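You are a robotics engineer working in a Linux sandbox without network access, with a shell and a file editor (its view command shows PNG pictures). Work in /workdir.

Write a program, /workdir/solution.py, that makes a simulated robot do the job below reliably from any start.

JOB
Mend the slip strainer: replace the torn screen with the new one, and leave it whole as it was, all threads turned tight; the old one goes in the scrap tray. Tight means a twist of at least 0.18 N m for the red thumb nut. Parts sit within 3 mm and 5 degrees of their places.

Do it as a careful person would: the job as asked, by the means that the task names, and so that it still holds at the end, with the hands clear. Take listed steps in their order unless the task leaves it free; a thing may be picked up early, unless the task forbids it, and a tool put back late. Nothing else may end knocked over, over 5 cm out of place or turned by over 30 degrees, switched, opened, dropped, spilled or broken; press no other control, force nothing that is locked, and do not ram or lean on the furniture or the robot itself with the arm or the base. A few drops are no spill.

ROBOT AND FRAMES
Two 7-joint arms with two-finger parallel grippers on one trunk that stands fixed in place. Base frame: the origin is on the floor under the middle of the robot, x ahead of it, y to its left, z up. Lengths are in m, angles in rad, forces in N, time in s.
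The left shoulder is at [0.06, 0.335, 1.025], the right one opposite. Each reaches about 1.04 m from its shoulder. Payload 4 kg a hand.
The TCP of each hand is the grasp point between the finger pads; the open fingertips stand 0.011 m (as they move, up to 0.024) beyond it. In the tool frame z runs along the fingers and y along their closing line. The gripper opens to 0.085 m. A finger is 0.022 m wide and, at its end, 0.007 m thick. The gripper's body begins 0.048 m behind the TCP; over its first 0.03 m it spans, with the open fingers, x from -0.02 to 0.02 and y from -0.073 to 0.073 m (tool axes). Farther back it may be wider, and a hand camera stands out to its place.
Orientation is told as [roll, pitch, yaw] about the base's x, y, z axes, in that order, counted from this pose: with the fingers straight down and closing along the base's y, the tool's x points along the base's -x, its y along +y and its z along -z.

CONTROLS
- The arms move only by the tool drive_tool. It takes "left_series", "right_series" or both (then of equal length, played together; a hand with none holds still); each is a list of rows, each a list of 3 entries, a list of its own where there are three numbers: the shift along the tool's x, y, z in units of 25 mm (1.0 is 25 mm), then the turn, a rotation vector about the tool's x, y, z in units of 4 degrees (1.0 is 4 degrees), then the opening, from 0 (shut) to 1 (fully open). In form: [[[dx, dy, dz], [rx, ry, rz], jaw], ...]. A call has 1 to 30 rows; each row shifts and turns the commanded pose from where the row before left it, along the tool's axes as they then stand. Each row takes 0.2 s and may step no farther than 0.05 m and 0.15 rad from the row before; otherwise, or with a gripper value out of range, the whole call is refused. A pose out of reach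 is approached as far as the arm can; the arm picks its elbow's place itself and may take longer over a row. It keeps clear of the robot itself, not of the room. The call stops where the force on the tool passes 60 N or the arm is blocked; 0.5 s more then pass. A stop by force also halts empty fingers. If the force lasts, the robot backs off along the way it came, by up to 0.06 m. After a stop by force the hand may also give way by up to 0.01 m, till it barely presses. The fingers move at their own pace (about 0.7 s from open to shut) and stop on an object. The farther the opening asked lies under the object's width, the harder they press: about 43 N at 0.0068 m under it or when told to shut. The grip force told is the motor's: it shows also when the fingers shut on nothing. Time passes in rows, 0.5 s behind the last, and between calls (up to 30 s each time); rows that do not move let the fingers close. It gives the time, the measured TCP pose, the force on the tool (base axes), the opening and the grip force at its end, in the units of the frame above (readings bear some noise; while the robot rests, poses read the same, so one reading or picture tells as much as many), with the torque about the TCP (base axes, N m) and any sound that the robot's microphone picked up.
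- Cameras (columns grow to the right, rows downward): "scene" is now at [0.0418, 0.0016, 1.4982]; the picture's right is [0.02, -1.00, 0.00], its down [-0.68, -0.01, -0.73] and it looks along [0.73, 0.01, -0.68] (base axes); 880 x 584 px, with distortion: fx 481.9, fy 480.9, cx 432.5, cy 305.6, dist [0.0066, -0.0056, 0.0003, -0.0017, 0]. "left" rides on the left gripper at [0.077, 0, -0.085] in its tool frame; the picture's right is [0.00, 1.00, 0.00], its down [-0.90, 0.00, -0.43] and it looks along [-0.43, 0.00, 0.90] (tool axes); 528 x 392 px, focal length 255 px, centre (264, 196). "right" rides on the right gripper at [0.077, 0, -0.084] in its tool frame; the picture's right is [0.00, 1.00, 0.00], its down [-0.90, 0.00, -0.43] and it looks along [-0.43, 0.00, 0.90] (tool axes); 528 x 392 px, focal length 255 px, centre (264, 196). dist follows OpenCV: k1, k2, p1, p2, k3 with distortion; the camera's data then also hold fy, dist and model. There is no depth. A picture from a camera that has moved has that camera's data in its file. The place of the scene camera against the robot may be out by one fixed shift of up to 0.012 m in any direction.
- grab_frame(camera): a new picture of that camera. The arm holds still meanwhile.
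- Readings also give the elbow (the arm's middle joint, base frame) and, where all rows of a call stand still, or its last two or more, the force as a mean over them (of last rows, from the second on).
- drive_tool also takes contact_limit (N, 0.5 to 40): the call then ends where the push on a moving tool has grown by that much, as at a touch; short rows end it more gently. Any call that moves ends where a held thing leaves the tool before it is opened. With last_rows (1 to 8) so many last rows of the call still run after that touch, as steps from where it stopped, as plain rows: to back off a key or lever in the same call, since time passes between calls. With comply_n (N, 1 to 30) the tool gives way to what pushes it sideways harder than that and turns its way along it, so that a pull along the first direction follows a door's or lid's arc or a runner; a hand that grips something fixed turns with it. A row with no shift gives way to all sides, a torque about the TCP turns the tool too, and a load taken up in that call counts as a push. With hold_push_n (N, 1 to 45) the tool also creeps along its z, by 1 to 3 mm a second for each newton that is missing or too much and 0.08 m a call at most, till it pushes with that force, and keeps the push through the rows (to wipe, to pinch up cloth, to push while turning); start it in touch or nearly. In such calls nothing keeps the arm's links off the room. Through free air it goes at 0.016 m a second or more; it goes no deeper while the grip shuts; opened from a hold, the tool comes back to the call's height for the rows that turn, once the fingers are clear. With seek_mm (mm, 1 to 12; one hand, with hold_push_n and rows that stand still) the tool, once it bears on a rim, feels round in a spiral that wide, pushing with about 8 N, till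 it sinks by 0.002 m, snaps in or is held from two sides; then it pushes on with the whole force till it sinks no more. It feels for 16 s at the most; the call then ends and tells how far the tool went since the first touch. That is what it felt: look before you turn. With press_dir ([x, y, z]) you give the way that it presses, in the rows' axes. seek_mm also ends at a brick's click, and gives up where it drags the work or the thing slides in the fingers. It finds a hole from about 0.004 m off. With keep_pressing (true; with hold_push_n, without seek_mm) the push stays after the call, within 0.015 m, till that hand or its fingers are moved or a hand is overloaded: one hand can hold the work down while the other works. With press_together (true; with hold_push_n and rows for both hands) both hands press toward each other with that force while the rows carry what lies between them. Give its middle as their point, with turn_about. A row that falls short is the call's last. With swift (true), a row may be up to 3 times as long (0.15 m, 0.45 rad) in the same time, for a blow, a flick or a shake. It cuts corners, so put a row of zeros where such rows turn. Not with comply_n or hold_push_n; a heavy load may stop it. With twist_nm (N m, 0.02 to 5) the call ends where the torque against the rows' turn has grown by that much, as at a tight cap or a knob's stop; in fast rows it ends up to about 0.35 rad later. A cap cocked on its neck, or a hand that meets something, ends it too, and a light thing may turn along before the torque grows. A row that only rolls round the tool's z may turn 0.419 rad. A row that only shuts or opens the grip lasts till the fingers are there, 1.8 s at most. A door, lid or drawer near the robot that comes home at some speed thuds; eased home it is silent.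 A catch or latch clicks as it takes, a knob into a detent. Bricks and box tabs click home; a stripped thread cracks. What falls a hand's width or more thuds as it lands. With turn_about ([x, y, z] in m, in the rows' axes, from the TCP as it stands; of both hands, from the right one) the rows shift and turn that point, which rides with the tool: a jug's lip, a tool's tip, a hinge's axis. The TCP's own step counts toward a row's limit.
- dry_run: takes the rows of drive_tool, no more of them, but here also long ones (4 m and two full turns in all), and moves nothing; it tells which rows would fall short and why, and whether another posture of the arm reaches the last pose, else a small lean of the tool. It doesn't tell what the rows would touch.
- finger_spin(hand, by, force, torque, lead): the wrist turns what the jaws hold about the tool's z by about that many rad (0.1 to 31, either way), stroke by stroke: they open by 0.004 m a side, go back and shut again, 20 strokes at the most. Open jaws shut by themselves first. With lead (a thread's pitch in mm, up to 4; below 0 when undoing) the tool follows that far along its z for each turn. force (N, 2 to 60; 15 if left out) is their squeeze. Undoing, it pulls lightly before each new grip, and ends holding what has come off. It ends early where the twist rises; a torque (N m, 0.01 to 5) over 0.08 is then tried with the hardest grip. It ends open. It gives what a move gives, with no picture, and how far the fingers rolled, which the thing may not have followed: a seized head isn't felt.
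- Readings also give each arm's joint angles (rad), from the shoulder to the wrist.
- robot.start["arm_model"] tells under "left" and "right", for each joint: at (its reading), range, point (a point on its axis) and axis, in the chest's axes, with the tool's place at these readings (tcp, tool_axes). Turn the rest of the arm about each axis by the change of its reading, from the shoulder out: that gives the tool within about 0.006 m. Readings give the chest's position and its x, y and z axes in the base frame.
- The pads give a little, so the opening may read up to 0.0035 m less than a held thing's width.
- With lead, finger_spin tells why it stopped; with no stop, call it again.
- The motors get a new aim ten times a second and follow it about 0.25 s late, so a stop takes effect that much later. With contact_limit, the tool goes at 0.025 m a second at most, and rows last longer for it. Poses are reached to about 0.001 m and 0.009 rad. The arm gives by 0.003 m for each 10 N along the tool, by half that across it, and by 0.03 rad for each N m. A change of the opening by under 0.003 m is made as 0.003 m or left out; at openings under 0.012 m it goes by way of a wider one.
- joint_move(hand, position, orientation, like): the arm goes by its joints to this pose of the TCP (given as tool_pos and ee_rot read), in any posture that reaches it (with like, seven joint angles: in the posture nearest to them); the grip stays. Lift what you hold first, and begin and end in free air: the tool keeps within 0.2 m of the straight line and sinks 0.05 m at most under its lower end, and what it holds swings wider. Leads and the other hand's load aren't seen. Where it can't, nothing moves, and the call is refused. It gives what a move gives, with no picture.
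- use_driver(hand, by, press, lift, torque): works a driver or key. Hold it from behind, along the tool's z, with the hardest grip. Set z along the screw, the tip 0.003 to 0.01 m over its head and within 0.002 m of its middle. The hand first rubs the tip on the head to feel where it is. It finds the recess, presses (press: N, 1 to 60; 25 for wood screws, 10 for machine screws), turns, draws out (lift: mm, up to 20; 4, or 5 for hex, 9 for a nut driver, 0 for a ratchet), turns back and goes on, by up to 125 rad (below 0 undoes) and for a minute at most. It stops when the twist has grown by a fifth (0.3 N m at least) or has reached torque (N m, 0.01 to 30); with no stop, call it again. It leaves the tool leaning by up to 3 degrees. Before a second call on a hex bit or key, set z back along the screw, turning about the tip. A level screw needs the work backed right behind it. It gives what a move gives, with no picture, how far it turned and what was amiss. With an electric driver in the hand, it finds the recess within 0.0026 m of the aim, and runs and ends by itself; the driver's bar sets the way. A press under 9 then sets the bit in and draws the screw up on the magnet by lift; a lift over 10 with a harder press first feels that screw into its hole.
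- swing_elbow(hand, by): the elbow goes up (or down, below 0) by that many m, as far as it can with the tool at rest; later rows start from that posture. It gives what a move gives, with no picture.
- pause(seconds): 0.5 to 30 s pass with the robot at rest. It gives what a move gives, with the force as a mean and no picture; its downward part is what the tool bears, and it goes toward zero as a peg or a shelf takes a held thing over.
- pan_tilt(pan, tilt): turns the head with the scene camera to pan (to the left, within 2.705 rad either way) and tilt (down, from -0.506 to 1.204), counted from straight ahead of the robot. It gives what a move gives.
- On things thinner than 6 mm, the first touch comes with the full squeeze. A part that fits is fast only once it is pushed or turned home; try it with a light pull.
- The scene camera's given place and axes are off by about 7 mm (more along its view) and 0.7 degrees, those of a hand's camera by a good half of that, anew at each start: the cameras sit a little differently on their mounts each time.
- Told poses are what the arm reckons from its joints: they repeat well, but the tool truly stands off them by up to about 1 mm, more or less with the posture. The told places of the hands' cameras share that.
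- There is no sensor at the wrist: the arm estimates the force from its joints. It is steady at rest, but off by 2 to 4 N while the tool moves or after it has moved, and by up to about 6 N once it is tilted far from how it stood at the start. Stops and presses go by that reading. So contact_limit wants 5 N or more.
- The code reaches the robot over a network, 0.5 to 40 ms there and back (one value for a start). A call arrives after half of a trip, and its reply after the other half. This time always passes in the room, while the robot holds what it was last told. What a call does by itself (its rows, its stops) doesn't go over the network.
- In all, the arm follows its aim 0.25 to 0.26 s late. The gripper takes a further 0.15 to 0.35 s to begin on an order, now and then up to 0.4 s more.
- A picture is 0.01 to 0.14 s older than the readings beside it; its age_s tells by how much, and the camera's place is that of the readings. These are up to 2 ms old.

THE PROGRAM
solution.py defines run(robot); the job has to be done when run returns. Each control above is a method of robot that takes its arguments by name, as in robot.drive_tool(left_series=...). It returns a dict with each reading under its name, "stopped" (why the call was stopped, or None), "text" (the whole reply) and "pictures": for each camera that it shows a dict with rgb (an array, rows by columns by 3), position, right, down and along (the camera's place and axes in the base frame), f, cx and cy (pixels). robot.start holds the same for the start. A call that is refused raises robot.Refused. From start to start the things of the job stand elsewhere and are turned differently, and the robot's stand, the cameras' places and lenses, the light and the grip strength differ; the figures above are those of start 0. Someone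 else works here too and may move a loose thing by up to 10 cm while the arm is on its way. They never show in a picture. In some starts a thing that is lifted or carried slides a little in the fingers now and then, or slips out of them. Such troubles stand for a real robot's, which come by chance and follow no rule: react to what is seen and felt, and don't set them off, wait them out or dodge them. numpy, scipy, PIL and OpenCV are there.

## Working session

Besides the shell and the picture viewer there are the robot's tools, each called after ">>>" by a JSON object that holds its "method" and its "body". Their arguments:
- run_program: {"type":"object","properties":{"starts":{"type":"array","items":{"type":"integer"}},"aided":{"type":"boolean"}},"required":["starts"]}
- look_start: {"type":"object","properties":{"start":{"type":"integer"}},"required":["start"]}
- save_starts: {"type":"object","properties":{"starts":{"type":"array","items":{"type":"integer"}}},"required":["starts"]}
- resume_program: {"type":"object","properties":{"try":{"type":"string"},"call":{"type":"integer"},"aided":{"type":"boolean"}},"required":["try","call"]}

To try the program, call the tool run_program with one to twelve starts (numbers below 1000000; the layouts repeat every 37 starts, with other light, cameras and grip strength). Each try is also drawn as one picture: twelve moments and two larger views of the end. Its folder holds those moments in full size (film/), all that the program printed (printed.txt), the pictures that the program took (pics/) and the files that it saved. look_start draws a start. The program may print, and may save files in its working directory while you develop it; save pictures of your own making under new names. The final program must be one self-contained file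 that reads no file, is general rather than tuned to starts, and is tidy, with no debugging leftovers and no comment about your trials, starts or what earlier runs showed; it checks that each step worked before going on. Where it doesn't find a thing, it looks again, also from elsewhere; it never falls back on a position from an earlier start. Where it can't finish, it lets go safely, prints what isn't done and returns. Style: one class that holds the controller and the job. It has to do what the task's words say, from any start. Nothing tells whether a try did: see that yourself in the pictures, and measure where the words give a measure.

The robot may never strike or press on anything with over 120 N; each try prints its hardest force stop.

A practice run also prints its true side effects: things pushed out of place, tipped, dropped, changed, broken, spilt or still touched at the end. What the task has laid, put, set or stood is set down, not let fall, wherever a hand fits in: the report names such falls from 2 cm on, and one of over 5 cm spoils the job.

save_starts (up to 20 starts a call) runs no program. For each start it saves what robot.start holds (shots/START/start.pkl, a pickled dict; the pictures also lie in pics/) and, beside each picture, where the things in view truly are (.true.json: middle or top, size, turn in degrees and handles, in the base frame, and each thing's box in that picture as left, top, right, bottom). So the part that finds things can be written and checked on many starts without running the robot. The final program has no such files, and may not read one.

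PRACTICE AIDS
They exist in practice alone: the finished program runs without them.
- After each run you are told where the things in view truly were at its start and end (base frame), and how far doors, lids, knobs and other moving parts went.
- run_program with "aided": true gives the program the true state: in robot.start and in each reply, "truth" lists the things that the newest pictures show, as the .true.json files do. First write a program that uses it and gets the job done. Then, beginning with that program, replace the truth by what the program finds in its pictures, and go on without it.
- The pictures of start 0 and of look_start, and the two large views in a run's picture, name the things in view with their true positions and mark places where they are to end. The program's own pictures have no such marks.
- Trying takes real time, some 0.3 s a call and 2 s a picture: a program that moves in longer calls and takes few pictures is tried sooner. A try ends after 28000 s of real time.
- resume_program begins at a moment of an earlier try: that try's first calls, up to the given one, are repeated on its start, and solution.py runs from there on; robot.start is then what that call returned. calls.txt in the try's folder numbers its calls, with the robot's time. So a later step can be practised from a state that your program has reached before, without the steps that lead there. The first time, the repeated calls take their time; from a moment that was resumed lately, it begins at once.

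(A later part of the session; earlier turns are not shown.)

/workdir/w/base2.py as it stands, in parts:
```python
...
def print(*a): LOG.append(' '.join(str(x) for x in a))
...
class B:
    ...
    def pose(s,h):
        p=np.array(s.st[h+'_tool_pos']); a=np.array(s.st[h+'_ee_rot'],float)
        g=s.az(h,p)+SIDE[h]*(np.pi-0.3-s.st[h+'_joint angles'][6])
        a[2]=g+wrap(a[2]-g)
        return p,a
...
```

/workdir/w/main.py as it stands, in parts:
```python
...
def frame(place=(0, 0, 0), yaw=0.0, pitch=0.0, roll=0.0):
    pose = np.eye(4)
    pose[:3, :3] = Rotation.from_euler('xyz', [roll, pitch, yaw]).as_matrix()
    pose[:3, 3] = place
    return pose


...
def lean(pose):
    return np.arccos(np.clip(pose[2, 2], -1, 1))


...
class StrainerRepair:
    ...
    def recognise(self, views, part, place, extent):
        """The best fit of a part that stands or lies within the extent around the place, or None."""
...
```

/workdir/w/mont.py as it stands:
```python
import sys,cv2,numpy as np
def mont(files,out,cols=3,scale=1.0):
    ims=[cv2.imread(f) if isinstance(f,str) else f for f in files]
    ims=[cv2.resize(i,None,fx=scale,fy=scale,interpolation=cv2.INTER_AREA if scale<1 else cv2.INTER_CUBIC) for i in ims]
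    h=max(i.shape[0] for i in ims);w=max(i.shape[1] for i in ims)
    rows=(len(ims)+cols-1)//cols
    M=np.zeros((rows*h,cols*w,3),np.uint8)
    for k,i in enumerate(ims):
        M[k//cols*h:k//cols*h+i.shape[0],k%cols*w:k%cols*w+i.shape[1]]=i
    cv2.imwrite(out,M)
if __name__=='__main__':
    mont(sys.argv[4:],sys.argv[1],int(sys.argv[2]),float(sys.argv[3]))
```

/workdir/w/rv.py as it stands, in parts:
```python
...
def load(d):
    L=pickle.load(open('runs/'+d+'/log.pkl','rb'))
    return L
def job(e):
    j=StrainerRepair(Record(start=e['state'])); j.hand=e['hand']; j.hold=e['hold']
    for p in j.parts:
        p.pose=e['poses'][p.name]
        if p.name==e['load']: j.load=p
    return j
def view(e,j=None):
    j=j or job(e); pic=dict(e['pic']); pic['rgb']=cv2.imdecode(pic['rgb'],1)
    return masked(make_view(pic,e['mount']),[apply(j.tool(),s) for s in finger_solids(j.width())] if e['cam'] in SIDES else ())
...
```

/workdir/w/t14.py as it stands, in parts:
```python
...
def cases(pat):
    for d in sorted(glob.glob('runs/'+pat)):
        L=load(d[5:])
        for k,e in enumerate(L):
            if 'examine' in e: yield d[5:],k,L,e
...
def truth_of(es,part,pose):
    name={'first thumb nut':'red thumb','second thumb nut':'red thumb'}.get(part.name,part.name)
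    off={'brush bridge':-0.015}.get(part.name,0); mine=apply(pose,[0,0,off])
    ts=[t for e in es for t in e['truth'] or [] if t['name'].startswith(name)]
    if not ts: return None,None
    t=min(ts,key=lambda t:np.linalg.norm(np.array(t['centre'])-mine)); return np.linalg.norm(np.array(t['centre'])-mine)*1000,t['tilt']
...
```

```bash
cd /workdir; cat w/hook.py; echo ------; cat w/exp4.py; echo ------; cat w/t32.py; echo -----; cat w/t24.py; echo ----; cat w/t14.py; echo; cat w/brief.sh; cat w/ed.py; ls runs | tail -30
```

```text
# ---------------------------------------------------------------- development logging
import pickle, time, traceback
_LOG = open('log.txt', 'w'); _PICS = []
np.set_printoptions(suppress=True, precision=4, linewidth=200)
_S = Record(n=0, depth=0, truth=None, job=None, cpu=0.0)


def _log(*a):
    print('  ' * _S.depth + ' '.join(str(x) for x in a), file=_LOG, flush=True)


def _p(pose):
    if pose is None:
        return 'None'
    return '[%.4f %.4f %.4f y%.0f l%.1f]' % (*pose[:3, 3], np.degrees(heading(pose)), np.degrees(lean(pose)))


def _err(part):
    if not _S.truth or part.pose is None:
        return ''
    name = {'first thumb nut': 'red thumb', 'second thumb nut': 'red thumb', 'scrap tray': 'mend scrap'}.get(part.name, part.name)
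    off = {'brush bridge': -0.015, 'strainer stand': 0.071, 'scrap tray': 0.004}.get(part.name, 0)
    mine = apply(part.pose, [0, 0, off])
    ts = [t for t in _S.truth if t['name'].startswith(name)]
    if not ts:
        return 'err ?'
    t = min(ts, key=lambda t: np.linalg.norm(np.array(t.get('centre', t.get('top'))) - mine))
    s = part.symmetry or 1e-9
    return 'ERR %s yaw %.1f tilt %s' % (np.round((mine - t.get('centre', t.get('top'))) * 1000, 1).tolist(),
                                        np.degrees((heading(part.pose) - np.radians(t['yaw']) + s / 2) % s - s / 2), t.get('tilt'))


def _call(self, control, **kw):
    _S.n += 1
    if control == 'drive_tool' and self.load and _S.fuse is not None and 'contact_limit' not in kw:
        rows = kw[self.hand + '_series']
        if _S.fuse < len(rows):
            k = _S.fuse
            jaw = (self.width() + 0.012) / FULL_OPENING
            rows = [[r[0], r[1], jaw if i >= k else r[2]] for i, r in enumerate(rows[:min(k + 5, 22)])]
            rows += [[[0, 0, 0], [0, 0, 0], jaw]] * 3 + [self.row()] * 5
            kw[self.hand + '_series'] = rows
            _S.fuse = None
            _log('DROP', self.load.name)
        else:
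            _S.fuse -= len(rows)
    try:
        r = getattr(self.robot, control)(**kw)
    except Exception as e:
        _log('#%d' % _S.n, control, 'REFUSED', e)
        raise
    self.state.update(r)
    if control == 'grab_frame':
        cam = kw['camera']
        t = r.get('truth')
        _S.truth = t['things'] if isinstance(t, dict) else t
        pic = dict(r['pictures'][cam])
        pic['rgb'] = cv2.imencode('.jpg', pic['rgb'], [1, 93])[1]
        _PICS.append(dict(n=_S.n, cam=cam, pic=pic, truth=_S.truth, hand=self.hand, mount=self.mounts[cam].copy(), hold=self.hold,
                          load=self.load and self.load.name, poses={p.name: p.pose for p in self.parts}, after={},
                          state={k: v for k, v in self.state.items() if k.startswith(('left_', 'right_', 'time'))}))
        _log('#%d look %s (pic %d)' % (_S.n, cam, len(_PICS) - 1))
    else:
        h = self.hand
        rows = kw.get(h + '_series', ())
        opts = {k: v for k, v in kw.items() if not k.endswith('series') and k not in ('hand', 'press_dir')}
        extra = [l for l in r['text'].split('\n') if l.startswith(('heard', 'fingers rolled', 'strokes', 'note', 'went', 'row', 'fell'))]
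        _log('#%d %s %s%s %s t %.0f' % (_S.n, control[:6], h[0], len(rows) or '', opts or '', r['time_s']), np.array(r[h + '_tool_pos']),
             np.round(r[h + '_ee_rot'], 2), 'F', np.round(r[h + '_ft_force'], 0), 'w %.4f' % r[h + '_grip_width'],
             'j7 %.2f' % r[h + '_joint angles'][6], r['stopped'] or '', '; '.join(extra))
    return r


StrainerRepair.call = _call


def _wrap(name, after=None, quiet=False):
    inner = getattr(StrainerRepair, name)

    def outer(self, *a, **k):
        if not quiet:
            _log('>', name, *[x.name if hasattr(x, 'name') else x for x in a if isinstance(x, str) or hasattr(x, 'name')])
            _S.depth += 1
        t = time.process_time()
        try:
            r = inner(self, *a, **k)
        except BaseException as e:
            _log('!!', name, type(e).__name__, e)
            raise
        finally:
            _S.depth -= not quiet
        if after:
            _log('=', name, after(self, r, *a), '(%.1fs)' % (time.process_time() - t))
            if _PICS:
                _PICS[-1]['after'] = {p.name: p.pose for p in self.parts}
        return r
    setattr(StrainerRepair, name, outer)


for _n in ('advance', 'pick', 'place', 'find', 'inspect', 'withdraw', 'park', 'look_at', 'hand_over'):
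    if hasattr(StrainerRepair, _n):
        _wrap(_n)
_wrap('survey', lambda s, r: ' | '.join('%s %s %s' % (p.name, _p(p.pose), _err(p)) for p in (s.stand, s.new, s.tray)))
_wrap('close_in', lambda s, r, *a: r)
_wrap('set_down', lambda s, r, *a: r)
_wrap('tighten', lambda s, r, *a: r)
_wrap('run_down', lambda s, r, *a: r)
_wrap('straddle', lambda s, r, p, *a: '%s %s %s' % (r, _p(p.pose), _err(p)))
_wrap('calibrate', lambda s, r, h, *a: '%s %s mount %s' % (_p(s.stand.pose), _err(s.stand), s.mounts[h][:3, 3]))
_wrap('track', lambda s, r, p, *a: '%s %s %s %s' % (p.name, r, _p(p.pose), _err(p)), True)
_wrap('track_stand', lambda s, r, *a: '%s %s %s' % (r, _p(s.stand.pose), _err(s.stand)), True)
_wrap('watch_load', lambda s, r, *a: '%s %s hold %s' % (_p(s.load.pose), _err(s.load), s.hold[:3, 3]), True)
_wrap('plan', lambda s, r, p, d: '%s %s %s' % (p.name, d, r and '%s lean %.2f %s' % (r.hand, lean(r.grasp @ FINGERS_DOWN), _p(r.goal))), True)
_wrap('choose_goal', lambda s, r, p, d, *a: '%s %s' % (d, _p(r)), True)
_wrap('plan_righting', lambda s, r, p: r and '%s lean %.2f' % (r.hand, lean(r.grasp @ FINGERS_DOWN)), True)
_wrap('examine', lambda s, r, p, *a: '%s %s %s %s' % (p.name, r, _p(p.pose), _err(p)))
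_inner_rec = StrainerRepair.recognise


def _rec(self, views, part, place, extent):
    _PICS[-1]['examine'] = dict(part=part.name, place=place, extent=extent, count=len(views))
    return _inner_rec(self, views, part, place, extent)


StrainerRepair.recognise = _rec
DROPS = None
_S.fuse, _S.rng, _S.armed = None, None, False
_inner_place, _DROPPED = StrainerRepair.place, set()


def _place(self, part, destination):
    key = part.name, self.new in self.mounted
    if DROPS and key not in _DROPPED and _S.rng.random() < DROPS.get(part.name.split()[-1], 0):
        _S.fuse = int(_S.rng.integers(6, 40))
    _DROPPED.add(key)
    try:
        return _inner_place(self, part, destination)
    finally:
        _S.fuse = None


StrainerRepair.place = _place
_best_fit = best_fit


def best_fit(views, guesses, spans):
    r = _best_fit(views, guesses, spans)
    if guesses:
        b = max(guesses, key=lambda g: g.merit)
        _log('. fit', b.part.name, 'n%d seen %.2f agr %.2f' % (len(guesses), b.seen, b.agreement), '' if r else 'NONE')
    return r


def run(robot):
    job = StrainerRepair(robot)
    _S.rng = np.random.default_rng(int(robot.start['pictures']['scene']['rgb'].sum()) % 100000)
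    try:
        (globals().get('experiment') or StrainerRepair.run)(job)
    except BaseException:
        _log(traceback.format_exc())
        print(traceback.format_exc()[-100:])
    finally:
        pickle.dump(_PICS, open('log.pkl', 'wb'))
        pickle.dump(dict(ceiling=job.ceiling), open('map.pkl', 'wb'))
        print('calls', _S.n, 'time %.0f' % job.state['time_s'], 'cpu %.0f' % time.process_time())
------


def toss(j, part, spot, height, tilt):
    """dev: pick the part, hold it tilted over the spot and let it fall"""
    j.pick(part, 'table')
    j.move(shifted(j.tool(), 0.03 * UP), pace=0.01)
    place = np.array([*spot, TABLE + 0.3])
    wind = -SIDES[j.hand] * 1.3
    goal = hand_pose(place, azimuth(j.hand, place) + np.pi + wind, tilt[0], tilt[1])
    j.travel(goal)
    low = apply(j.tool() @ j.hold, body_points(part))[:, 2].min()
    j.travel(shifted(j.tool(), (TABLE + height - low) * UP))
    part.pose = j.tool() @ j.hold
    _log('TOSS', part.name, _p(part.pose))
    j.load = None
    j.grip(0.07)


def tidy(j, part):
    for _ in range(5):
        try:
            if j.load is None:
                j.find(part)
                if j.has_arrived(part, 'table'):
                    return
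            j.advance(part, 'table')
            if j.has_arrived(part, 'table'):
                return
        except InterruptedError as e:
            print('again', e)
    raise RuntimeError('not tidied')


def open_spot(j, part):
    free = j.bare_table().astype(np.uint8)
    for o in j.parts:
        if o is not part:
            free[footprint(apply(o.pose, np.vstack(o.solids))) > 0] = 0
    room = cv2.distanceTransform(free, cv2.DIST_L2, 5) * CELL
    inside = cv2.distanceTransform(footprint(CELLS[j.bare_table()]), cv2.DIST_L2, 5) * CELL
    ok = np.min([np.linalg.norm(CELLS - shoulder(h)[:2], axis=2) for h in [j.nearer_hand(part.pose[:3, 3])]], axis=0) < 0.62
    score = (room + 0.3 * np.minimum(inside, 0.2)) * ok
    return CELLS.reshape(-1, 2)[score.argmax()]


def experiment(j):
    j.survey()
    j.advance(j.nuts[0], 'table')
    nut = j.nuts[0]
    for k in range(5):
        try:
            toss(j, nut, open_spot(j, nut), _S.rng.uniform(0.04, 0.06), (_S.rng.uniform(0.7, 1.0), 0))
        except InterruptedError as e:
            print('toss', e)
        tidy(j, nut)
    j.withdraw()


def experiment(j):
    j.survey()
    for p in j.nuts + [j.bridge]:
        j.advance(p, 'table')
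    for k in range(4):
        try:
            toss(j, j.bridge, open_spot(j, j.bridge), _S.rng.uniform(0.03, 0.08), (_S.rng.uniform(0.4, 0.9), _S.rng.uniform(-0.5, 0.5)))
        except InterruptedError as e:
            print('toss', e)
        tidy(j, j.bridge)
    j.withdraw()
------
from t14 import *
ims=[]
for d,want in (('028_start1075',[1]),('028_start1078',[1]),('028_start1073',[7]),('028_start1074',[1])):
    C=list(cases(d))
    for n in want:
        _,k,L,e=C[n]; j=job(e); es=L[k-2:k+1]; p=e['after']['brush bridge']
        print(d,k,p[:3,3],'up in part frame',p[2,:3].round(2))
        ims+=[draw(view(a),[(j.bridge,p)],1) for a in es]
mont(ims,'w/a.png',3)
for d,k,L,e in cases('028*'):
    j=job(e); es=L[k-2:k+1]; p=e['after'].get('brush bridge')
    if p is None or e['examine']['part']!='brush bridge' or lean(p)<0.3: continue
    g=guess(j.bridge,p,[0]*6); V=[view(a) for a in es]; rate(V,g)
    print(d[-4:],k,'err %.0f'%truth_of(es,j.bridge,p)[0],'lean %.0f seen %.2f agr %.2f'%(np.degrees(lean(p)),g.seen,g.agreement),g.shares.round(2),per_feature(V,g)[:36])
-----
from t14 import *
C=pickle.load(open('w/bridge_cases.pkl','rb')); ims=[]; only=[int(a) for a in sys.argv[1:]]
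for n,(d,k,es) in enumerate(C):
    if only and n not in only: continue
    e=es[-1]; x=e['examine']; j=job(e); part=j.bridge; views=[view(a) for a in es]
    g=j.recognise(views,part,x['place'],x['extent'])
    if g:
        err,tilt=truth_of(es,part,g.pose)
        print(n,d,k,x['extent'],'seen %.2f agr %.2f lean %.0f | err %s tilt %s clear %.1f|'%(g.seen,g.agreement,np.degrees(lean(g.pose)),err and round(err,1),tilt,1000*clearance(part,g.pose)),per_feature(views,g)[:60])
    else: print(n,d,k,x['extent'],'none')
    if only: ims+=[draw(v,[(part,g.pose)] if g else [],1) for v in views]
if ims: mont(ims,'w/a.png',3)
----
import glob,time
from rv import *
def cases(pat):
    for d in sorted(glob.glob('runs/'+pat)):
        L=load(d[5:])
        for k,e in enumerate(L):
            if 'examine' in e: yield d[5:],k,L,e
def per_feature(views,g):
    out=[]
    for line in g.part.features:
        f=t=0
        for v in views:
            p,n=outline(v,g.pose,line)
            if len(p):
                o,w=find_edges(v,project(v,apply(g.pose,p)),n,line.colour,2); f+=(w*(abs(o)<1.3)).sum(); t+=len(p)
        out.append('%.2f'%(f/t) if t else '-')
    return ' '.join(out)
def truth_of(es,part,pose):
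    name={'first thumb nut':'red thumb','second thumb nut':'red thumb'}.get(part.name,part.name)
    off={'brush bridge':-0.015}.get(part.name,0); mine=apply(pose,[0,0,off])
    ts=[t for e in es for t in e['truth'] or [] if t['name'].startswith(name)]
    if not ts: return None,None
    t=min(ts,key=lambda t:np.linalg.norm(np.array(t['centre'])-mine)); return np.linalg.norm(np.array(t['centre'])-mine)*1000,t['tilt']
if __name__=='__main__':
  ims=[]; only=[int(a) for a in sys.argv[2:]]
  for n,(d,k,L,e) in enumerate(cases(sys.argv[1])):
    if only and n not in only: continue
    x=e['examine']; j=job(e); part=next(p for p in j.parts if p.name==x['part']); es=L[k-x['count']+1:k+1]; views=[view(a) for a in es]
    g=j.recognise(views,part,x['place'],x['extent'])
    if g:
        err,tilt=truth_of(es,part,g.pose)
        print(n,d,k,part.name[:6],x['extent'],'seen %.2f agr %.2f lean %.0f | err %s tilt %s |'%(g.seen,g.agreement,np.degrees(lean(g.pose)),err and round(err,1),tilt),per_feature(views,g)[:30])
    else: print(n,d,k,part.name[:6],x['extent'],'none')
    if only: ims+=[draw(v,[(part,g.pose)] if g else [],1) for v in views]
  if ims: mont(ims,'w/a.png',3)

#!/bin/bash
grep -n "TOSS\|DROP\|= examine\|!! [a-z_]* [IR][a-z]*Error\|= plan_righting\|> hand_over\|= set_down\|REFUSED\|^> advance" runs/$1/log.txt | awk '/!!/{if(b)next; b=1; print; next} {b=0} /examine.*False/{f++; if(f>1) next} !/examine.*False/{f=0} {print}' | sed 's/  */ /g; s/thumb nut/nut/; s/InterruptedError//; s/([0-9.]*s)//' | cut -c1-${2:-140}
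def edit(*pairs,f='/workdir/w/main.py'):
    s=open(f).read()
    for a,b in zip(pairs[::2],pairs[1::2]):
        assert s.count(a)==1,(s.count(a),a)
        s=s.replace(a,b)
    open(f,'w').write(s)
def between(a,b,new,f='/workdir/w/main.py'):
    s=open(f).read(); assert s.count(a)==1,(s.count(a),a)
    i=s.index(a); j=s.index(b,i+len(a)); open(f,'w').write(s[:i]+new+s[j:])
024_start1054
024_start1055
024_start1056
024_start1057
024_start1058
024_start1059
024_start1060
024_start2006
025_start1054
026_start1054
027_start1054
027_start1055
027_start1061
027_start1062
027_start1063
027_start1064
027_start1065
027_start1066
027_start1067
027_start1068
027_start1069
027_start1070
028_start1071
028_start1072
028_start1073
028_start1074
028_start1075
028_start1076
028_start1077
028_start1078
```

```bash
cd /workdir; cat w/rv.py; cat > w/t33.py <<'EOF'
from t14 import *
C=pickle.load(open('w/bridge_cases.pkl','rb'))
C+= [(d,k,L[k-2:k+1]) for d,k,L,e in cases('028*') if e['examine']['part']=='brush bridge']
print(len(C))
from multiprocessing import Pool
def one(n):
    d,k,es=C[n]
    e=es[-1]; x=e['examine']; j=job(e); part=j.bridge; views=[view(a) for a in es]
    g=j.recognise(views,part,x['place'],x['extent'])
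    if g:
        err,tilt=truth_of(es,part,g.pose)
        return '%d %s %d %.2f seen %.2f max %.2f agr %.2f lean %.0f | err %s tilt %s z %.3f'%(n,d,k,x['extent'],g.seen,g.shares.max(),g.agreement,np.degrees(lean(g.pose)),err and round(err,1),tilt,g.pose[2,3])
    return '%d %s %d none (truth %s)'%(n,d,k,truth_of(es,part,frame(x['place'])))
with Pool(8) as p:
    for r in p.map(one,range(len(C))): print(r)
EOF
nproc; time python3 w/t33.py > w/o1.txt; grep -v none w/o1.txt | awk '{print}' | sort -k8 -n | head -50
```

```text
import sys,pickle,cv2,numpy as np
sys.path.insert(0,'w')
import main as M
from main import *
from mont import mont
np.set_printoptions(suppress=True,precision=4,linewidth=200)
def load(d):
    L=pickle.load(open('runs/'+d+'/log.pkl','rb'))
    return L
def job(e):
    j=StrainerRepair(Record(start=e['state'])); j.hand=e['hand']; j.hold=e['hold']
    for p in j.parts:
        p.pose=e['poses'][p.name]
        if p.name==e['load']: j.load=p
    return j
def view(e,j=None):
    j=j or job(e); pic=dict(e['pic']); pic['rgb']=cv2.imdecode(pic['rgb'],1)
    return masked(make_view(pic,e['mount']),[apply(j.tool(),s) for s in finger_solids(j.width())] if e['cam'] in SIDES else ())
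def tpose(e,part):
    name={'first thumb nut':'red thumb','second thumb nut':'red thumb','scrap tray':'mend scrap'}.get(part.name,part.name)
    off={'brush bridge':-0.015,'strainer stand':0.071,'scrap tray':0.004}.get(part.name,0)
    ts=[t for t in e['truth'] or [] if t['name'].startswith(name)]
    if not ts: return None
    t=min(ts,key=lambda t:np.linalg.norm(np.array(t.get('centre',t.get('top')))-part.pose[:3,3]))
    return frame(np.array(t.get('centre',t.get('top')))-off*UP,np.radians(t['yaw']))
def draw(v,items,s=2,base=None):
    im=cv2.resize(np.ascontiguousarray((v.image if base is None else base)[...,::-1]).astype(np.uint8),None,fx=s,fy=s,interpolation=cv2.INTER_CUBIC)
    for part,pose in items:
        if pose is None: continue
        for line in part.features:
            pts,nr=outline(v,pose,line)
            if not len(pts): continue
            px=project(v,apply(pose,pts)); off,w=find_edges(v,px,nr,line.colour,2); hit=w*(abs(off)<1.3); cl=sample(v.clear,px)
            for p,h,c in zip(px,hit,cl):
                cv2.circle(im,(int((p[0]+.5)*s),int((p[1]+.5)*s)),1,(0,255,255) if h>.5 else (255,0,255) if c>.5 else (255,0,0),-1)
    return im
2
102
46 028_start1074 48 0.03 seen 0.22 max 0.26 agr 0.88 lean 87 | err 168.8 tilt 125 z 0.832
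60 028_start1074 125 0.17 seen 0.21 max 0.26 agr 0.93 lean 65 | err 1106.4 tilt 117 z 0.863
61 028_start1074 128 0.03 seen 0.19 max 0.26 agr 0.81 lean 70 | err 1096.2 tilt 117 z 0.879
55 028_start1074 104 0.03 seen 0.22 max 0.27 agr 0.83 lean 92 | err 1084.2 tilt 117 z 0.832
59 028_start1074 119 0.03 seen 0.23 max 0.27 agr 0.88 lean 72 | err 1081.9 tilt 117 z 0.839
54 028_start1074 101 0.17 seen 0.19 max 0.28 agr 0.91 lean 114 | err 1065.9 tilt 117 z 0.818
58 028_start1074 116 0.17 seen 0.17 max 0.28 agr 0.88 lean 64 | err 1078.7 tilt 117 z 0.837
52 028_start1074 95 0.17 seen 0.26 max 0.29 agr 0.81 lean 156 | err 1211.8 tilt 117 z 0.767
62 028_start1074 132 0.17 seen 0.22 max 0.29 agr 0.92 lean 74 | err 1091.9 tilt 117 z 0.867
51 028_start1074 92 0.17 seen 0.16 max 0.30 agr 0.91 lean 98 | err 1098.1 tilt 117 z 0.849
57 028_start1074 112 0.03 seen 0.20 max 0.32 agr 0.94 lean 84 | err 1075.3 tilt 117 z 0.812
45 028_start1074 45 0.17 seen 0.30 max 0.38 agr 0.89 lean 96 | err 172.8 tilt 125 z 0.827
6 020_start1002 35 0.17 seen 0.47 max 0.49 agr 0.96 lean 82 | err 0.6 tilt 82 z 0.862
8 020_start1027 36 0.17 seen 0.58 max 0.61 agr 0.96 lean 83 | err 0.9 tilt 83 z 0.853
92 028_start1078 46 0.17 seen 0.62 max 0.68 agr 0.98 lean 48 | err 1.3 tilt 48 z 0.804
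96 028_start1078 59 0.17 seen 0.65 max 0.71 agr 0.98 lean 47 | err 0.7 tilt 48 z 0.803
11 020_start1027 51 0.17 seen 0.61 max 0.72 agr 0.97 lean 83 | err 0.6 tilt 83 z 0.852
10 020_start1027 48 0.17 seen 0.71 max 0.73 agr 0.97 lean 82 | err 0.9 tilt 83 z 0.853
100 028_start1078 71 0.17 seen 0.66 max 0.73 agr 0.98 lean 48 | err 0.8 tilt 48 z 0.803
9 020_start1027 39 0.03 seen 0.70 max 0.73 agr 0.97 lean 82 | err 1.1 tilt 83 z 0.853
2 015_start1007 64 0.17 seen 0.70 max 0.74 agr 0.99 lean 118 | err 2.5 tilt 117 z 0.764
47 028_start1074 51 0.17 seen 0.68 max 0.74 agr 0.98 lean 125 | err 2.4 tilt 125 z 0.763
95 028_start1078 56 0.03 seen 0.62 max 0.74 agr 0.98 lean 47 | err 0.4 tilt 48 z 0.803
19 028_start1071 45 0.17 seen 0.71 max 0.75 agr 0.99 lean 6 | err 0.9 tilt 6 z 0.800
73 028_start1075 72 0.03 seen 0.74 max 0.75 agr 0.99 lean 48 | err 1.1 tilt 48 z 0.804
93 028_start1078 49 0.03 seen 0.62 max 0.75 agr 0.98 lean 47 | err 0.4 tilt 48 z 0.803
18 020_start1032 99 0.03 seen 0.74 max 0.76 agr 0.98 lean 117 | err 0.8 tilt 117 z 0.762
65 028_start1075 48 0.03 seen 0.74 max 0.76 agr 0.99 lean 48 | err 1.4 tilt 48 z 0.804
71 028_start1075 66 0.03 seen 0.74 max 0.76 agr 0.99 lean 48 | err 1.3 tilt 48 z 0.804
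94 028_start1078 53 0.17 seen 0.67 max 0.76 agr 0.99 lean 47 | err 0.8 tilt 48 z 0.803
98 028_start1078 65 0.17 seen 0.67 max 0.76 agr 0.98 lean 47 | err 0.7 tilt 48 z 0.803
1 015_start1004 47 0.03 seen 0.73 max 0.77 agr 0.96 lean 29 | err 1.3 tilt 29 z 0.807
48 028_start1074 54 0.03 seen 0.74 max 0.77 agr 0.98 lean 126 | err 2.2 tilt 125 z 0.763
67 028_start1075 54 0.03 seen 0.74 max 0.77 agr 0.99 lean 47 | err 1.7 tilt 48 z 0.805
69 028_start1075 60 0.03 seen 0.73 max 0.77 agr 0.99 lean 48 | err 1.2 tilt 48 z 0.804
74 028_start1076 45 0.17 seen 0.71 max 0.77 agr 0.99 lean 0 | err 1.4 tilt 0 z 0.796
99 028_start1078 68 0.03 seen 0.63 max 0.77 agr 0.98 lean 47 | err 0.5 tilt 48 z 0.803
101 028_start1078 74 0.03 seen 0.63 max 0.78 agr 0.98 lean 47 | err 0.6 tilt 48 z 0.803
14 020_start1029 43 0.17 seen 0.64 max 0.78 agr 0.98 lean 110 | err 0.8 tilt 110 z 0.768
72 028_start1075 69 0.17 seen 0.76 max 0.78 agr 0.99 lean 47 | err 1.6 tilt 48 z 0.804
16 020_start1029 52 0.03 seen 0.74 max 0.79 agr 0.98 lean 110 | err 1.0 tilt 110 z 0.769
20 028_start1071 48 0.03 seen 0.75 max 0.79 agr 0.99 lean 6 | err 0.5 tilt 6 z 0.801
5 015_start1007 76 0.03 seen 0.77 max 0.79 agr 0.98 lean 117 | err 1.2 tilt 117 z 0.762
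68 028_start1075 57 0.17 seen 0.76 max 0.79 agr 0.99 lean 47 | err 1.2 tilt 48 z 0.804
12 020_start1029 37 0.17 seen 0.77 max 0.80 agr 0.98 lean 110 | err 0.3 tilt 110 z 0.768
3 015_start1007 67 0.03 seen 0.77 max 0.80 agr 0.98 lean 117 | err 1.1 tilt 117 z 0.762
88 028_start1077 81 0.17 seen 0.75 max 0.80 agr 0.98 lean 0 | err 0.6 tilt 0 z 0.796
0 015_start1004 44 0.17 seen 0.73 max 0.81 agr 0.97 lean 28 | err 1.1 tilt 29 z 0.806
15 020_start1029 46 0.17 seen 0.68 max 0.81 agr 0.98 lean 110 | err 2.3 tilt 110 z 0.770
real	6m29.222s
user	12m31.703s
sys	0m7.258s
```

```bash
cd /workdir; w/brief.sh 028_start1074 | head -40; grep -n "pic 54)" runs/028_start1074/log.txt; awk '/pic 54\)/{f=1} f{print; n++} n>70{exit}' runs/028_start1074/log.txt | grep -v "\. fit" | cut -c1-200
```

```text
49:> advance first nut table
129: = set_down True 
136:> advance second nut table
223: = set_down True 
230:> advance brush bridge table
290: = set_down True 
330:TOSS brush bridge [0.6746 0.2679 1.0013 y102 l54.5]
345: = examine brush bridge True [0.5977 0.1063 0.8307 y164 l91.8] ERR [-140.2, 79.3, 58.1] yaw 63.3 tilt 125 
357: = examine brush bridge True [0.5975 0.1043 0.8348 y-21 l99.2] ERR [-164.2, 88.4, 64.2] yaw 58.3 tilt 125 
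358:> advance brush bridge table
362: = plan_righting None 
363: !! pick  no hand can take the brush bridge where it lies
377: = examine brush bridge True [0.7335 0.0107 0.7632 y107 l125.3] ERR [-1.5, -1.6, -1.2] yaw 5.9 tilt 125 
390: = examine brush bridge True [0.7342 0.0113 0.7632 y107 l125.6] ERR [-0.9, -1.0, -1.0] yaw 5.7 tilt 125 
391:> advance brush bridge table
395: = plan_righting left lean 1.74 
425: > hand_over brush bridge
492: = set_down True 
535:TOSS brush bridge [0.6256 -0.0803 0.8610 y-81 l48.2]
549: = examine brush bridge True [0.6450 -0.0245 0.8010 y79 l9.1] ERR [-0.4, -0.6, 0.1] yaw 0.7 tilt 9 
562: = examine brush bridge True [0.6449 -0.0243 0.8007 y-101 l8.7] ERR [-0.4, -0.4, -0.2] yaw 0.7 tilt 9 
563:> advance brush bridge table
621: = set_down True 
662:TOSS brush bridge [0.5204 -0.0931 0.8659 y-81 l52.1]
676: = examine brush bridge False [0.5204 -0.0931 0.8659 y-81 l52.1] ERR [157.6, -868.2, 827.7] yaw -54.3 tilt 117 
687: = examine brush bridge True [0.4797 -0.1696 0.7695 y5 l157.5] ERR [128.4, -949.2, 754.4] yaw 32.5 tilt 117 
699: = examine brush bridge False [0.4797 -0.1696 0.7695 y5 l157.5] ERR [128.4, -949.2, 754.4] yaw 32.5 tilt 117 
711: = examine brush bridge True [0.6028 0.1067 0.8269 y-171 l93.6] ERR [234.2, -671.2, 798.9] yaw 35.8 tilt 117 
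727: = examine brush bridge True [0.5984 0.1058 0.8282 y-166 l103.5] ERR [230.0, -672.5, 802.7] yaw 40.7 tilt 117 
728:> advance brush bridge table
732: = plan_righting left lean 2.20 
749: !! close_in  the left hand met something on its way down
764: = examine brush bridge True [0.6068 0.1148 0.8628 y88 l73.1] ERR [247.5, -655.5, 829.4] yaw -64.7 tilt 117 
776: = examine brush bridge True [0.5727 0.1194 0.8371 y79 l77.3] ERR [211.5, -677.8, 804.7] yaw -73.7 tilt 117 
777:> advance brush bridge table
781: = plan_righting left lean 1.09 
788: !! close_in  the brush bridge is not where it was
803: = examine brush bridge True [0.5573 0.0972 0.8453 y7 l100.7] ERR [215.5, -680.2, 819.1] yaw 34.2 tilt 117 
816: = examine brush bridge True [0.5992 0.1048 0.8412 y35 l71.8] ERR [231.4, -685.5, 807.5] yaw 61.9 tilt 117 
817:> advance brush bridge table
386:    #206 look left (pic 54)
    #206 look left (pic 54)
    = track_stand True [0.6005 0.1169 0.7400 y84 l0.0] ERR [0.5, -0.1, -0.0] yaw -0.5 tilt 0 (0.0s)
  = examine brush bridge True [0.7342 0.0113 0.7632 y107 l125.6] ERR [-0.9, -1.0, -1.0] yaw 5.7 tilt 125 (5.4s)
> advance brush bridge table
  > pick brush bridge table
    = plan brush bridge table None (0.5s)
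    = plan brush bridge table None (0.5s)
    = plan_righting left lean 1.74 (0.1s)
    > close_in brush bridge
      #207 drive_ l4  t 790 [0.6914 0.0312 0.9524] [0.   0.35 2.7 ] F [-2.  0. -2.] w 0.0852 j7 0.02  
      #208 drive_ l8  t 792 [0.7438 0.0222 0.9516] [ 0.05  0.46 -2.93] F [-3. -1. -1.] w 0.0472 j7 -0.69  
      #209 look left (pic 55)
      = track brush bridge True [0.7350 0.0117 0.7634 y107 l126.4] ERR [-0.2, -0.6, -0.7] yaw 6.0 tilt 125 (0.0s)
      #210 drive_ l12 {'contact_limit': 8} t 796 [0.7439 0.0212 0.8931] [ 0.06  0.46 -2.92] F [-2.  0.  0.] w 0.0472 j7 -0.72  
      #211 drive_ l3  t 797 [0.7438 0.0202 0.8922] [ 0.06  0.46 -2.92] F [-2.  0.  0.] w 0.0472 j7 -0.72  
      #212 look left (pic 56)
      = track brush bridge True [0.7351 0.0119 0.7633 y107 l126.2] ERR [-0.1, -0.3, -0.8] yaw 6.3 tilt 125 (0.0s)
      #213 drive_ l3  t 798 [0.7435 0.021  0.8922] [ 0.06  0.46 -2.93] F [-3. -1. -1.] w 0.0472 j7 -0.71  
      #214 drive_ l3  t 799 [0.7435 0.021  0.8923] [ 0.07  0.46 -2.92] F [-3.  0. -1.] w 0.0472 j7 -0.72  
      #215 drive_ l13 {'contact_limit': 8} t 802 [0.7455 0.0182 0.8314] [ 0.06  0.46 -2.92] F [-4. -1. -1.] w 0.0472 j7 -0.75  
      #216 drive_ l3  t 803 [0.7445 0.0177 0.8327] [ 0.06  0.46 -2.93] F [-2. -0. -1.] w 0.0472 j7 -0.74  
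      #217 drive_ l3  t 804 [0.7443 0.0175 0.8323] [ 0.07  0.46 -2.92] F [-2. -0. -1.] w 0.0472 j7 -0.74  
      #218 look left (pic 57)
      = track brush bridge True [0.7352 0.0123 0.7633 y107 l126.1] ERR [0.0, -0.0, -0.9] yaw 5.6 tilt 125 (0.1s)
    = close_in True (0.5s)
    #219 drive_ l5  t 807 [0.7443 0.0176 0.8323] [ 0.07  0.46 -2.92] F [-2. -0. -1.] w 0.0100 j7 -0.74  
  > place brush bridge table
    #220 drive_ l9  t 809 [0.7451 0.0179 0.871 ] [ 0.07  0.46 -2.92] F [-2. -1. -4.] w 0.0100 j7 -0.73  
    #221 look left (pic 58)
    = watch_load [0.7357 0.0124 0.8014 y107 l125.6] ERR [-0.4, 0.2, -0.9] yaw 6.3 tilt 125 hold [-0.04   -0.0007  0.058 ] (0.4s)
    = choose_goal table None (0.5s)
    = choose_goal table None (0.5s)
    > hand_over brush bridge
      #222 drive_ l4  t 812 [0.7444 0.0185 0.8918] [ 0.07  0.46 -2.92] F [-3. -0. -2.] w 0.0100 j7 -0.72  
      #223 drive_ l6  t 814 [0.6874 0.0107 0.8919] [0.04 0.29 2.95] F [-3. -1. -2.] w 0.0100 j7 -0.28  
      #224 drive_ l18  t 818 [0.6783 0.0147 1.1293] [0.04 0.29 2.95] F [-2.  0. -2.] w 0.0100 j7 -0.27  
      #225 drive_ l8  t 820 [0.5637 0.017  1.1299] [ 0.   -0.    2.28] F [-1. -0. -2.] w 0.0100 j7 0.31  
      #226 look left (pic 59)
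      = watch_load [0.5381 0.0478 1.0724 y39 l99.5] ERR [0.6, -0.5, -1.2] yaw -0.6 tilt 99 hold [-0.04   -0.0007  0.0576] (0.4s)
      #227 drive_ l5  t 822 [0.5631 0.0167 1.1296] [ 0.   -0.    2.59] F [-3.  0. -3.] w 0.0100 j7 0.01  
      #228 drive_ l9  t 824 [0.5899 0.0702 1.1378] [0.77 0.41 2.75] F [-2.  0. -3.] w 0.0100 j7 0.55  
      #229 drive_ l17  t 828 [0.5899 0.0697 1.1373] [-0.02 -0.86 -1.55] F [-2. -1. -2.] w 0.0100 j7 -1.50  
      #230 look left (pic 60)
      = watch_load [0.5901 0.0019 1.1314 y179 l50.8] ERR [0.2, 1.6, 0.9] yaw -1.2 tilt 50 hold [-0.0399 -0.0005  0.0551] (0.4s)
      #231 drive_ r5  t 831 [ 0.3606 -0.6002  1.0383] [ 0.   0.  -1.5] F [ 0.  1. -1.] w 0.0472 j7 2.41  
      #232 drive_ r19  t 835 [ 0.3602 -0.6002  1.0384] [-0.    0.    2.38] F [-0.  1.  0.] w 0.0472 j7 0.10  
      #233 drive_ r26  t 841 [ 0.5913 -0.0919  1.2074] [-0.72 -0.56  2.59] F [-0.  0. -0.] w 0.0472 j7 -0.78  
      #234 drive_ r7  t 842 [ 0.592  -0.0917  1.2078] [-0.89 -0.01  3.12] F [-1.  0. -1.] w 0.0472 j7 -0.05  
      #235 drive_ r13 {'contact_limit': 8} t 846 [ 0.5891 -0.0439  1.1685] [-0.89 -0.01  3.12] F [ 0.  0. -1.] w 0.0472 j7 -0.01  
      #236 drive_ r3  t 847 [ 0.5904 -0.044   1.1694] [-0.89 -0.01  3.13] F [ 1.  0. -0.] w 0.0472 j7 -0.01  
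      #237 drive_ r3  t 848 [ 0.5895 -0.0442  1.1692] [-0.89 -0.01  3.12] F [ 1.  0. -0.] w 0.0472 j7 -0.02  
      #238 drive_ r13 {'contact_limit': 8} t 851 [0.5899 0.0021 1.1314] [-0.89 -0.01  3.12] F [-1.  1. -1.] w 0.0472 j7 0.01  
      #239 drive_ r3  t 852 [0.5899 0.0021 1.1312] [-0.89 -0.01  3.13] F [-1.  2. -1.] w 0.0472 j7 0.01  
      #240 drive_ r3  t 853 [0.5898 0.0021 1.1312] [-0.89 -0.01  3.12] F [-1.  1. -1.] w 0.0472 j7 0.01  
      #241 drive_ r5  t 855 [0.5897 0.002  1.1309] [-0.88 -0.01  3.13] F [-2.  0. -2.] w 0.0280 j7 0.01  
      #242 drive_ l5  t 857 [0.5898 0.0704 1.1379] [-0.02 -0.86 -1.55] F [-3.  0.  0.] w 0.0472 j7 -1.50  
      #243 drive_ l12  t 860 [0.5897 0.1456 1.2032] [-0.02 -0.86 -1.55] F [-2. -0. -1.] w 0.0472 j7 -1.56  
      #244 drive_ l13  t 863 [0.5902 0.1458 1.2033] [ 0.86 -0.01 -3.13] F [-2.  0. -1.] w 0.0472 j7 -0.04  
      #245 drive_ l24  t 869 [0.3589 0.5993 1.0417] [ 0.   -0.01 -3.12] F [-1. -1. -0.] w 0.0472 j7 0.76  
      #246 drive_ l14  t 872 [0.3585 0.6001 1.042 ] [ 0.  -0.   1.5] F [-2. -1.  0.] w 0.0472 j7 2.35  
```

```bash
cd /workdir; for d in runs/027_*; do awk '/^> inspect/{f=1} f&&/fit brush/{printf "%s ", $6} END{print ""}' $d/log.txt; done; awk '/^> inspect/{f=1} f' runs/027_start1061/log.txt | grep -v drive | cut -c1-170 | head -40; tail -52 w/o1.txt | grep none | head
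```

```text
seen 
seen 
seen 
seen 
seen 
seen 
seen 
seen 
seen 
seen 
seen 
seen 
> inspect
  > look_at torn screen
    #405 look right (pic 98)
    . fit torn screen n1 seen 0.97 agr 1.00 
    . fit torn screen n1 seen 0.97 agr 1.00 
    = track torn screen True [0.7157 -0.1704 0.7640 y96 l0.0] ERR [-0.3, -0.4, 0.0] yaw -0.0 tilt 0 (0.2s)
  > look_at scrap tray
    #408 look right (pic 99)
    . fit scrap tray n1 seen 0.95 agr 1.00 
    . fit scrap tray n4 seen 0.95 agr 1.00 
    = track scrap tray True [0.7162 -0.1702 0.7400 y-39 l0.0] ERR [0.2, -0.2, 0.0] yaw -0.1 tilt None (1.1s)
  > look_at new screen
    #411 look right (pic 100)
    = track_stand True [0.6638 0.0766 0.7400 y84 l0.0] ERR [-0.2, -0.4, -0.0] yaw 0.2 tilt 0 (0.0s)
    . fit new screen n2 seen 0.77 agr 0.99 
    = track new screen True [0.6644 0.0757 0.8272 y-6 l0.2] ERR [0.4, -0.3, 0.2] yaw 0.0 tilt 0 (0.1s)
  > look_at brush bridge
    #414 look right (pic 101)
    = track_stand True [0.6635 0.0768 0.7400 y84 l0.0] ERR [-0.5, -0.2, -0.0] yaw 0.4 tilt 0 (0.0s)
    . fit brush bridge n2 seen 0.57 agr 0.97 
    = track brush bridge True [0.6638 0.0764 0.8700 y84 l0.2] ERR [-0.2, -0.6, 2.0] yaw -0.3 tilt 0 (0.1s)
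  > look_at second thumb nut
    > park
    #420 look left (pic 102)
    = track_stand True [0.6637 0.0772 0.7400 y84 l0.0] ERR [-0.3, 0.2, -0.0] yaw 0.4 tilt 0 (0.0s)
    . fit second thumb nut n2 seen 0.86 agr 0.99 
    = track second thumb nut True [0.6716 0.1623 0.8759 y83 l0.1] ERR [-0.4, 1.3, -0.1] yaw 0.4 tilt 0 (0.1s)
  > look_at first thumb nut
    #422 look left (pic 103)
    = track_stand True [0.6639 0.0774 0.7400 y84 l0.0] ERR [-0.1, 0.4, -0.0] yaw 0.5 tilt 0 (0.0s)
    . fit first thumb nut n2 seen 0.86 agr 0.99 
    = track first thumb nut True [0.6556 -0.0072 0.8761 y58 l0.0] ERR [0.6, 0.8, 0.1] yaw -0.0 tilt 0 (0.0s)
> withdraw
  > park
53 028_start1074 98 none (truth (np.float64(1204.6670562158272), 117))
56 028_start1074 109 none (truth (np.float64(1028.4451913531964), 117))
63 028_start1074 135 none (truth (np.float64(1053.844448378535), 117))
```

```bash
cd /workdir; for d in runs/027_* runs/024_*; do awk '/^> inspect/{f=1} f&&/fit brush/{printf "%s/%s ", $7,$9}' $d/log.txt; done; echo
```

```text
0.46/0.95 0.43/0.93 0.57/0.97 0.51/0.95 0.48/0.97 0.48/0.96 0.55/0.96 0.53/0.96 0.53/0.97 0.51/0.96 0.53/0.97 0.55/0.98 0.48/0.94 0.50/0.97 0.57/0.95 0.50/0.97 0.53/0.98 0.52/0.97 0.48/0.98 0.55/0.97 0.53/0.97 
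```

```bash
cd /workdir; cat runs/027_*/log.txt runs/028_start107[12367]/log.txt | grep -B1 -E "= (watch_load|track brush)" | grep "fit brush" | awk '{print $7, $9, $10}' | sort -n | uniq -c | head -20
```

```text
      1 0.09 0.71 NONE
      1 0.15 0.91 
      1 0.17 0.67 NONE
      1 0.18 0.89 
      1 0.24 0.79 
      1 0.27 0.78 
      1 0.27 0.86 
      1 0.27 0.94 
      1 0.28 0.82 
      1 0.28 0.85 
      1 0.28 0.87 
      1 0.29 0.84 
      1 0.30 0.83 
      1 0.30 0.89 
      1 0.30 0.97 
      1 0.31 0.89 
      1 0.31 0.93 
      2 0.32 0.84 
      1 0.32 0.86 
      3 0.32 0.88 
```

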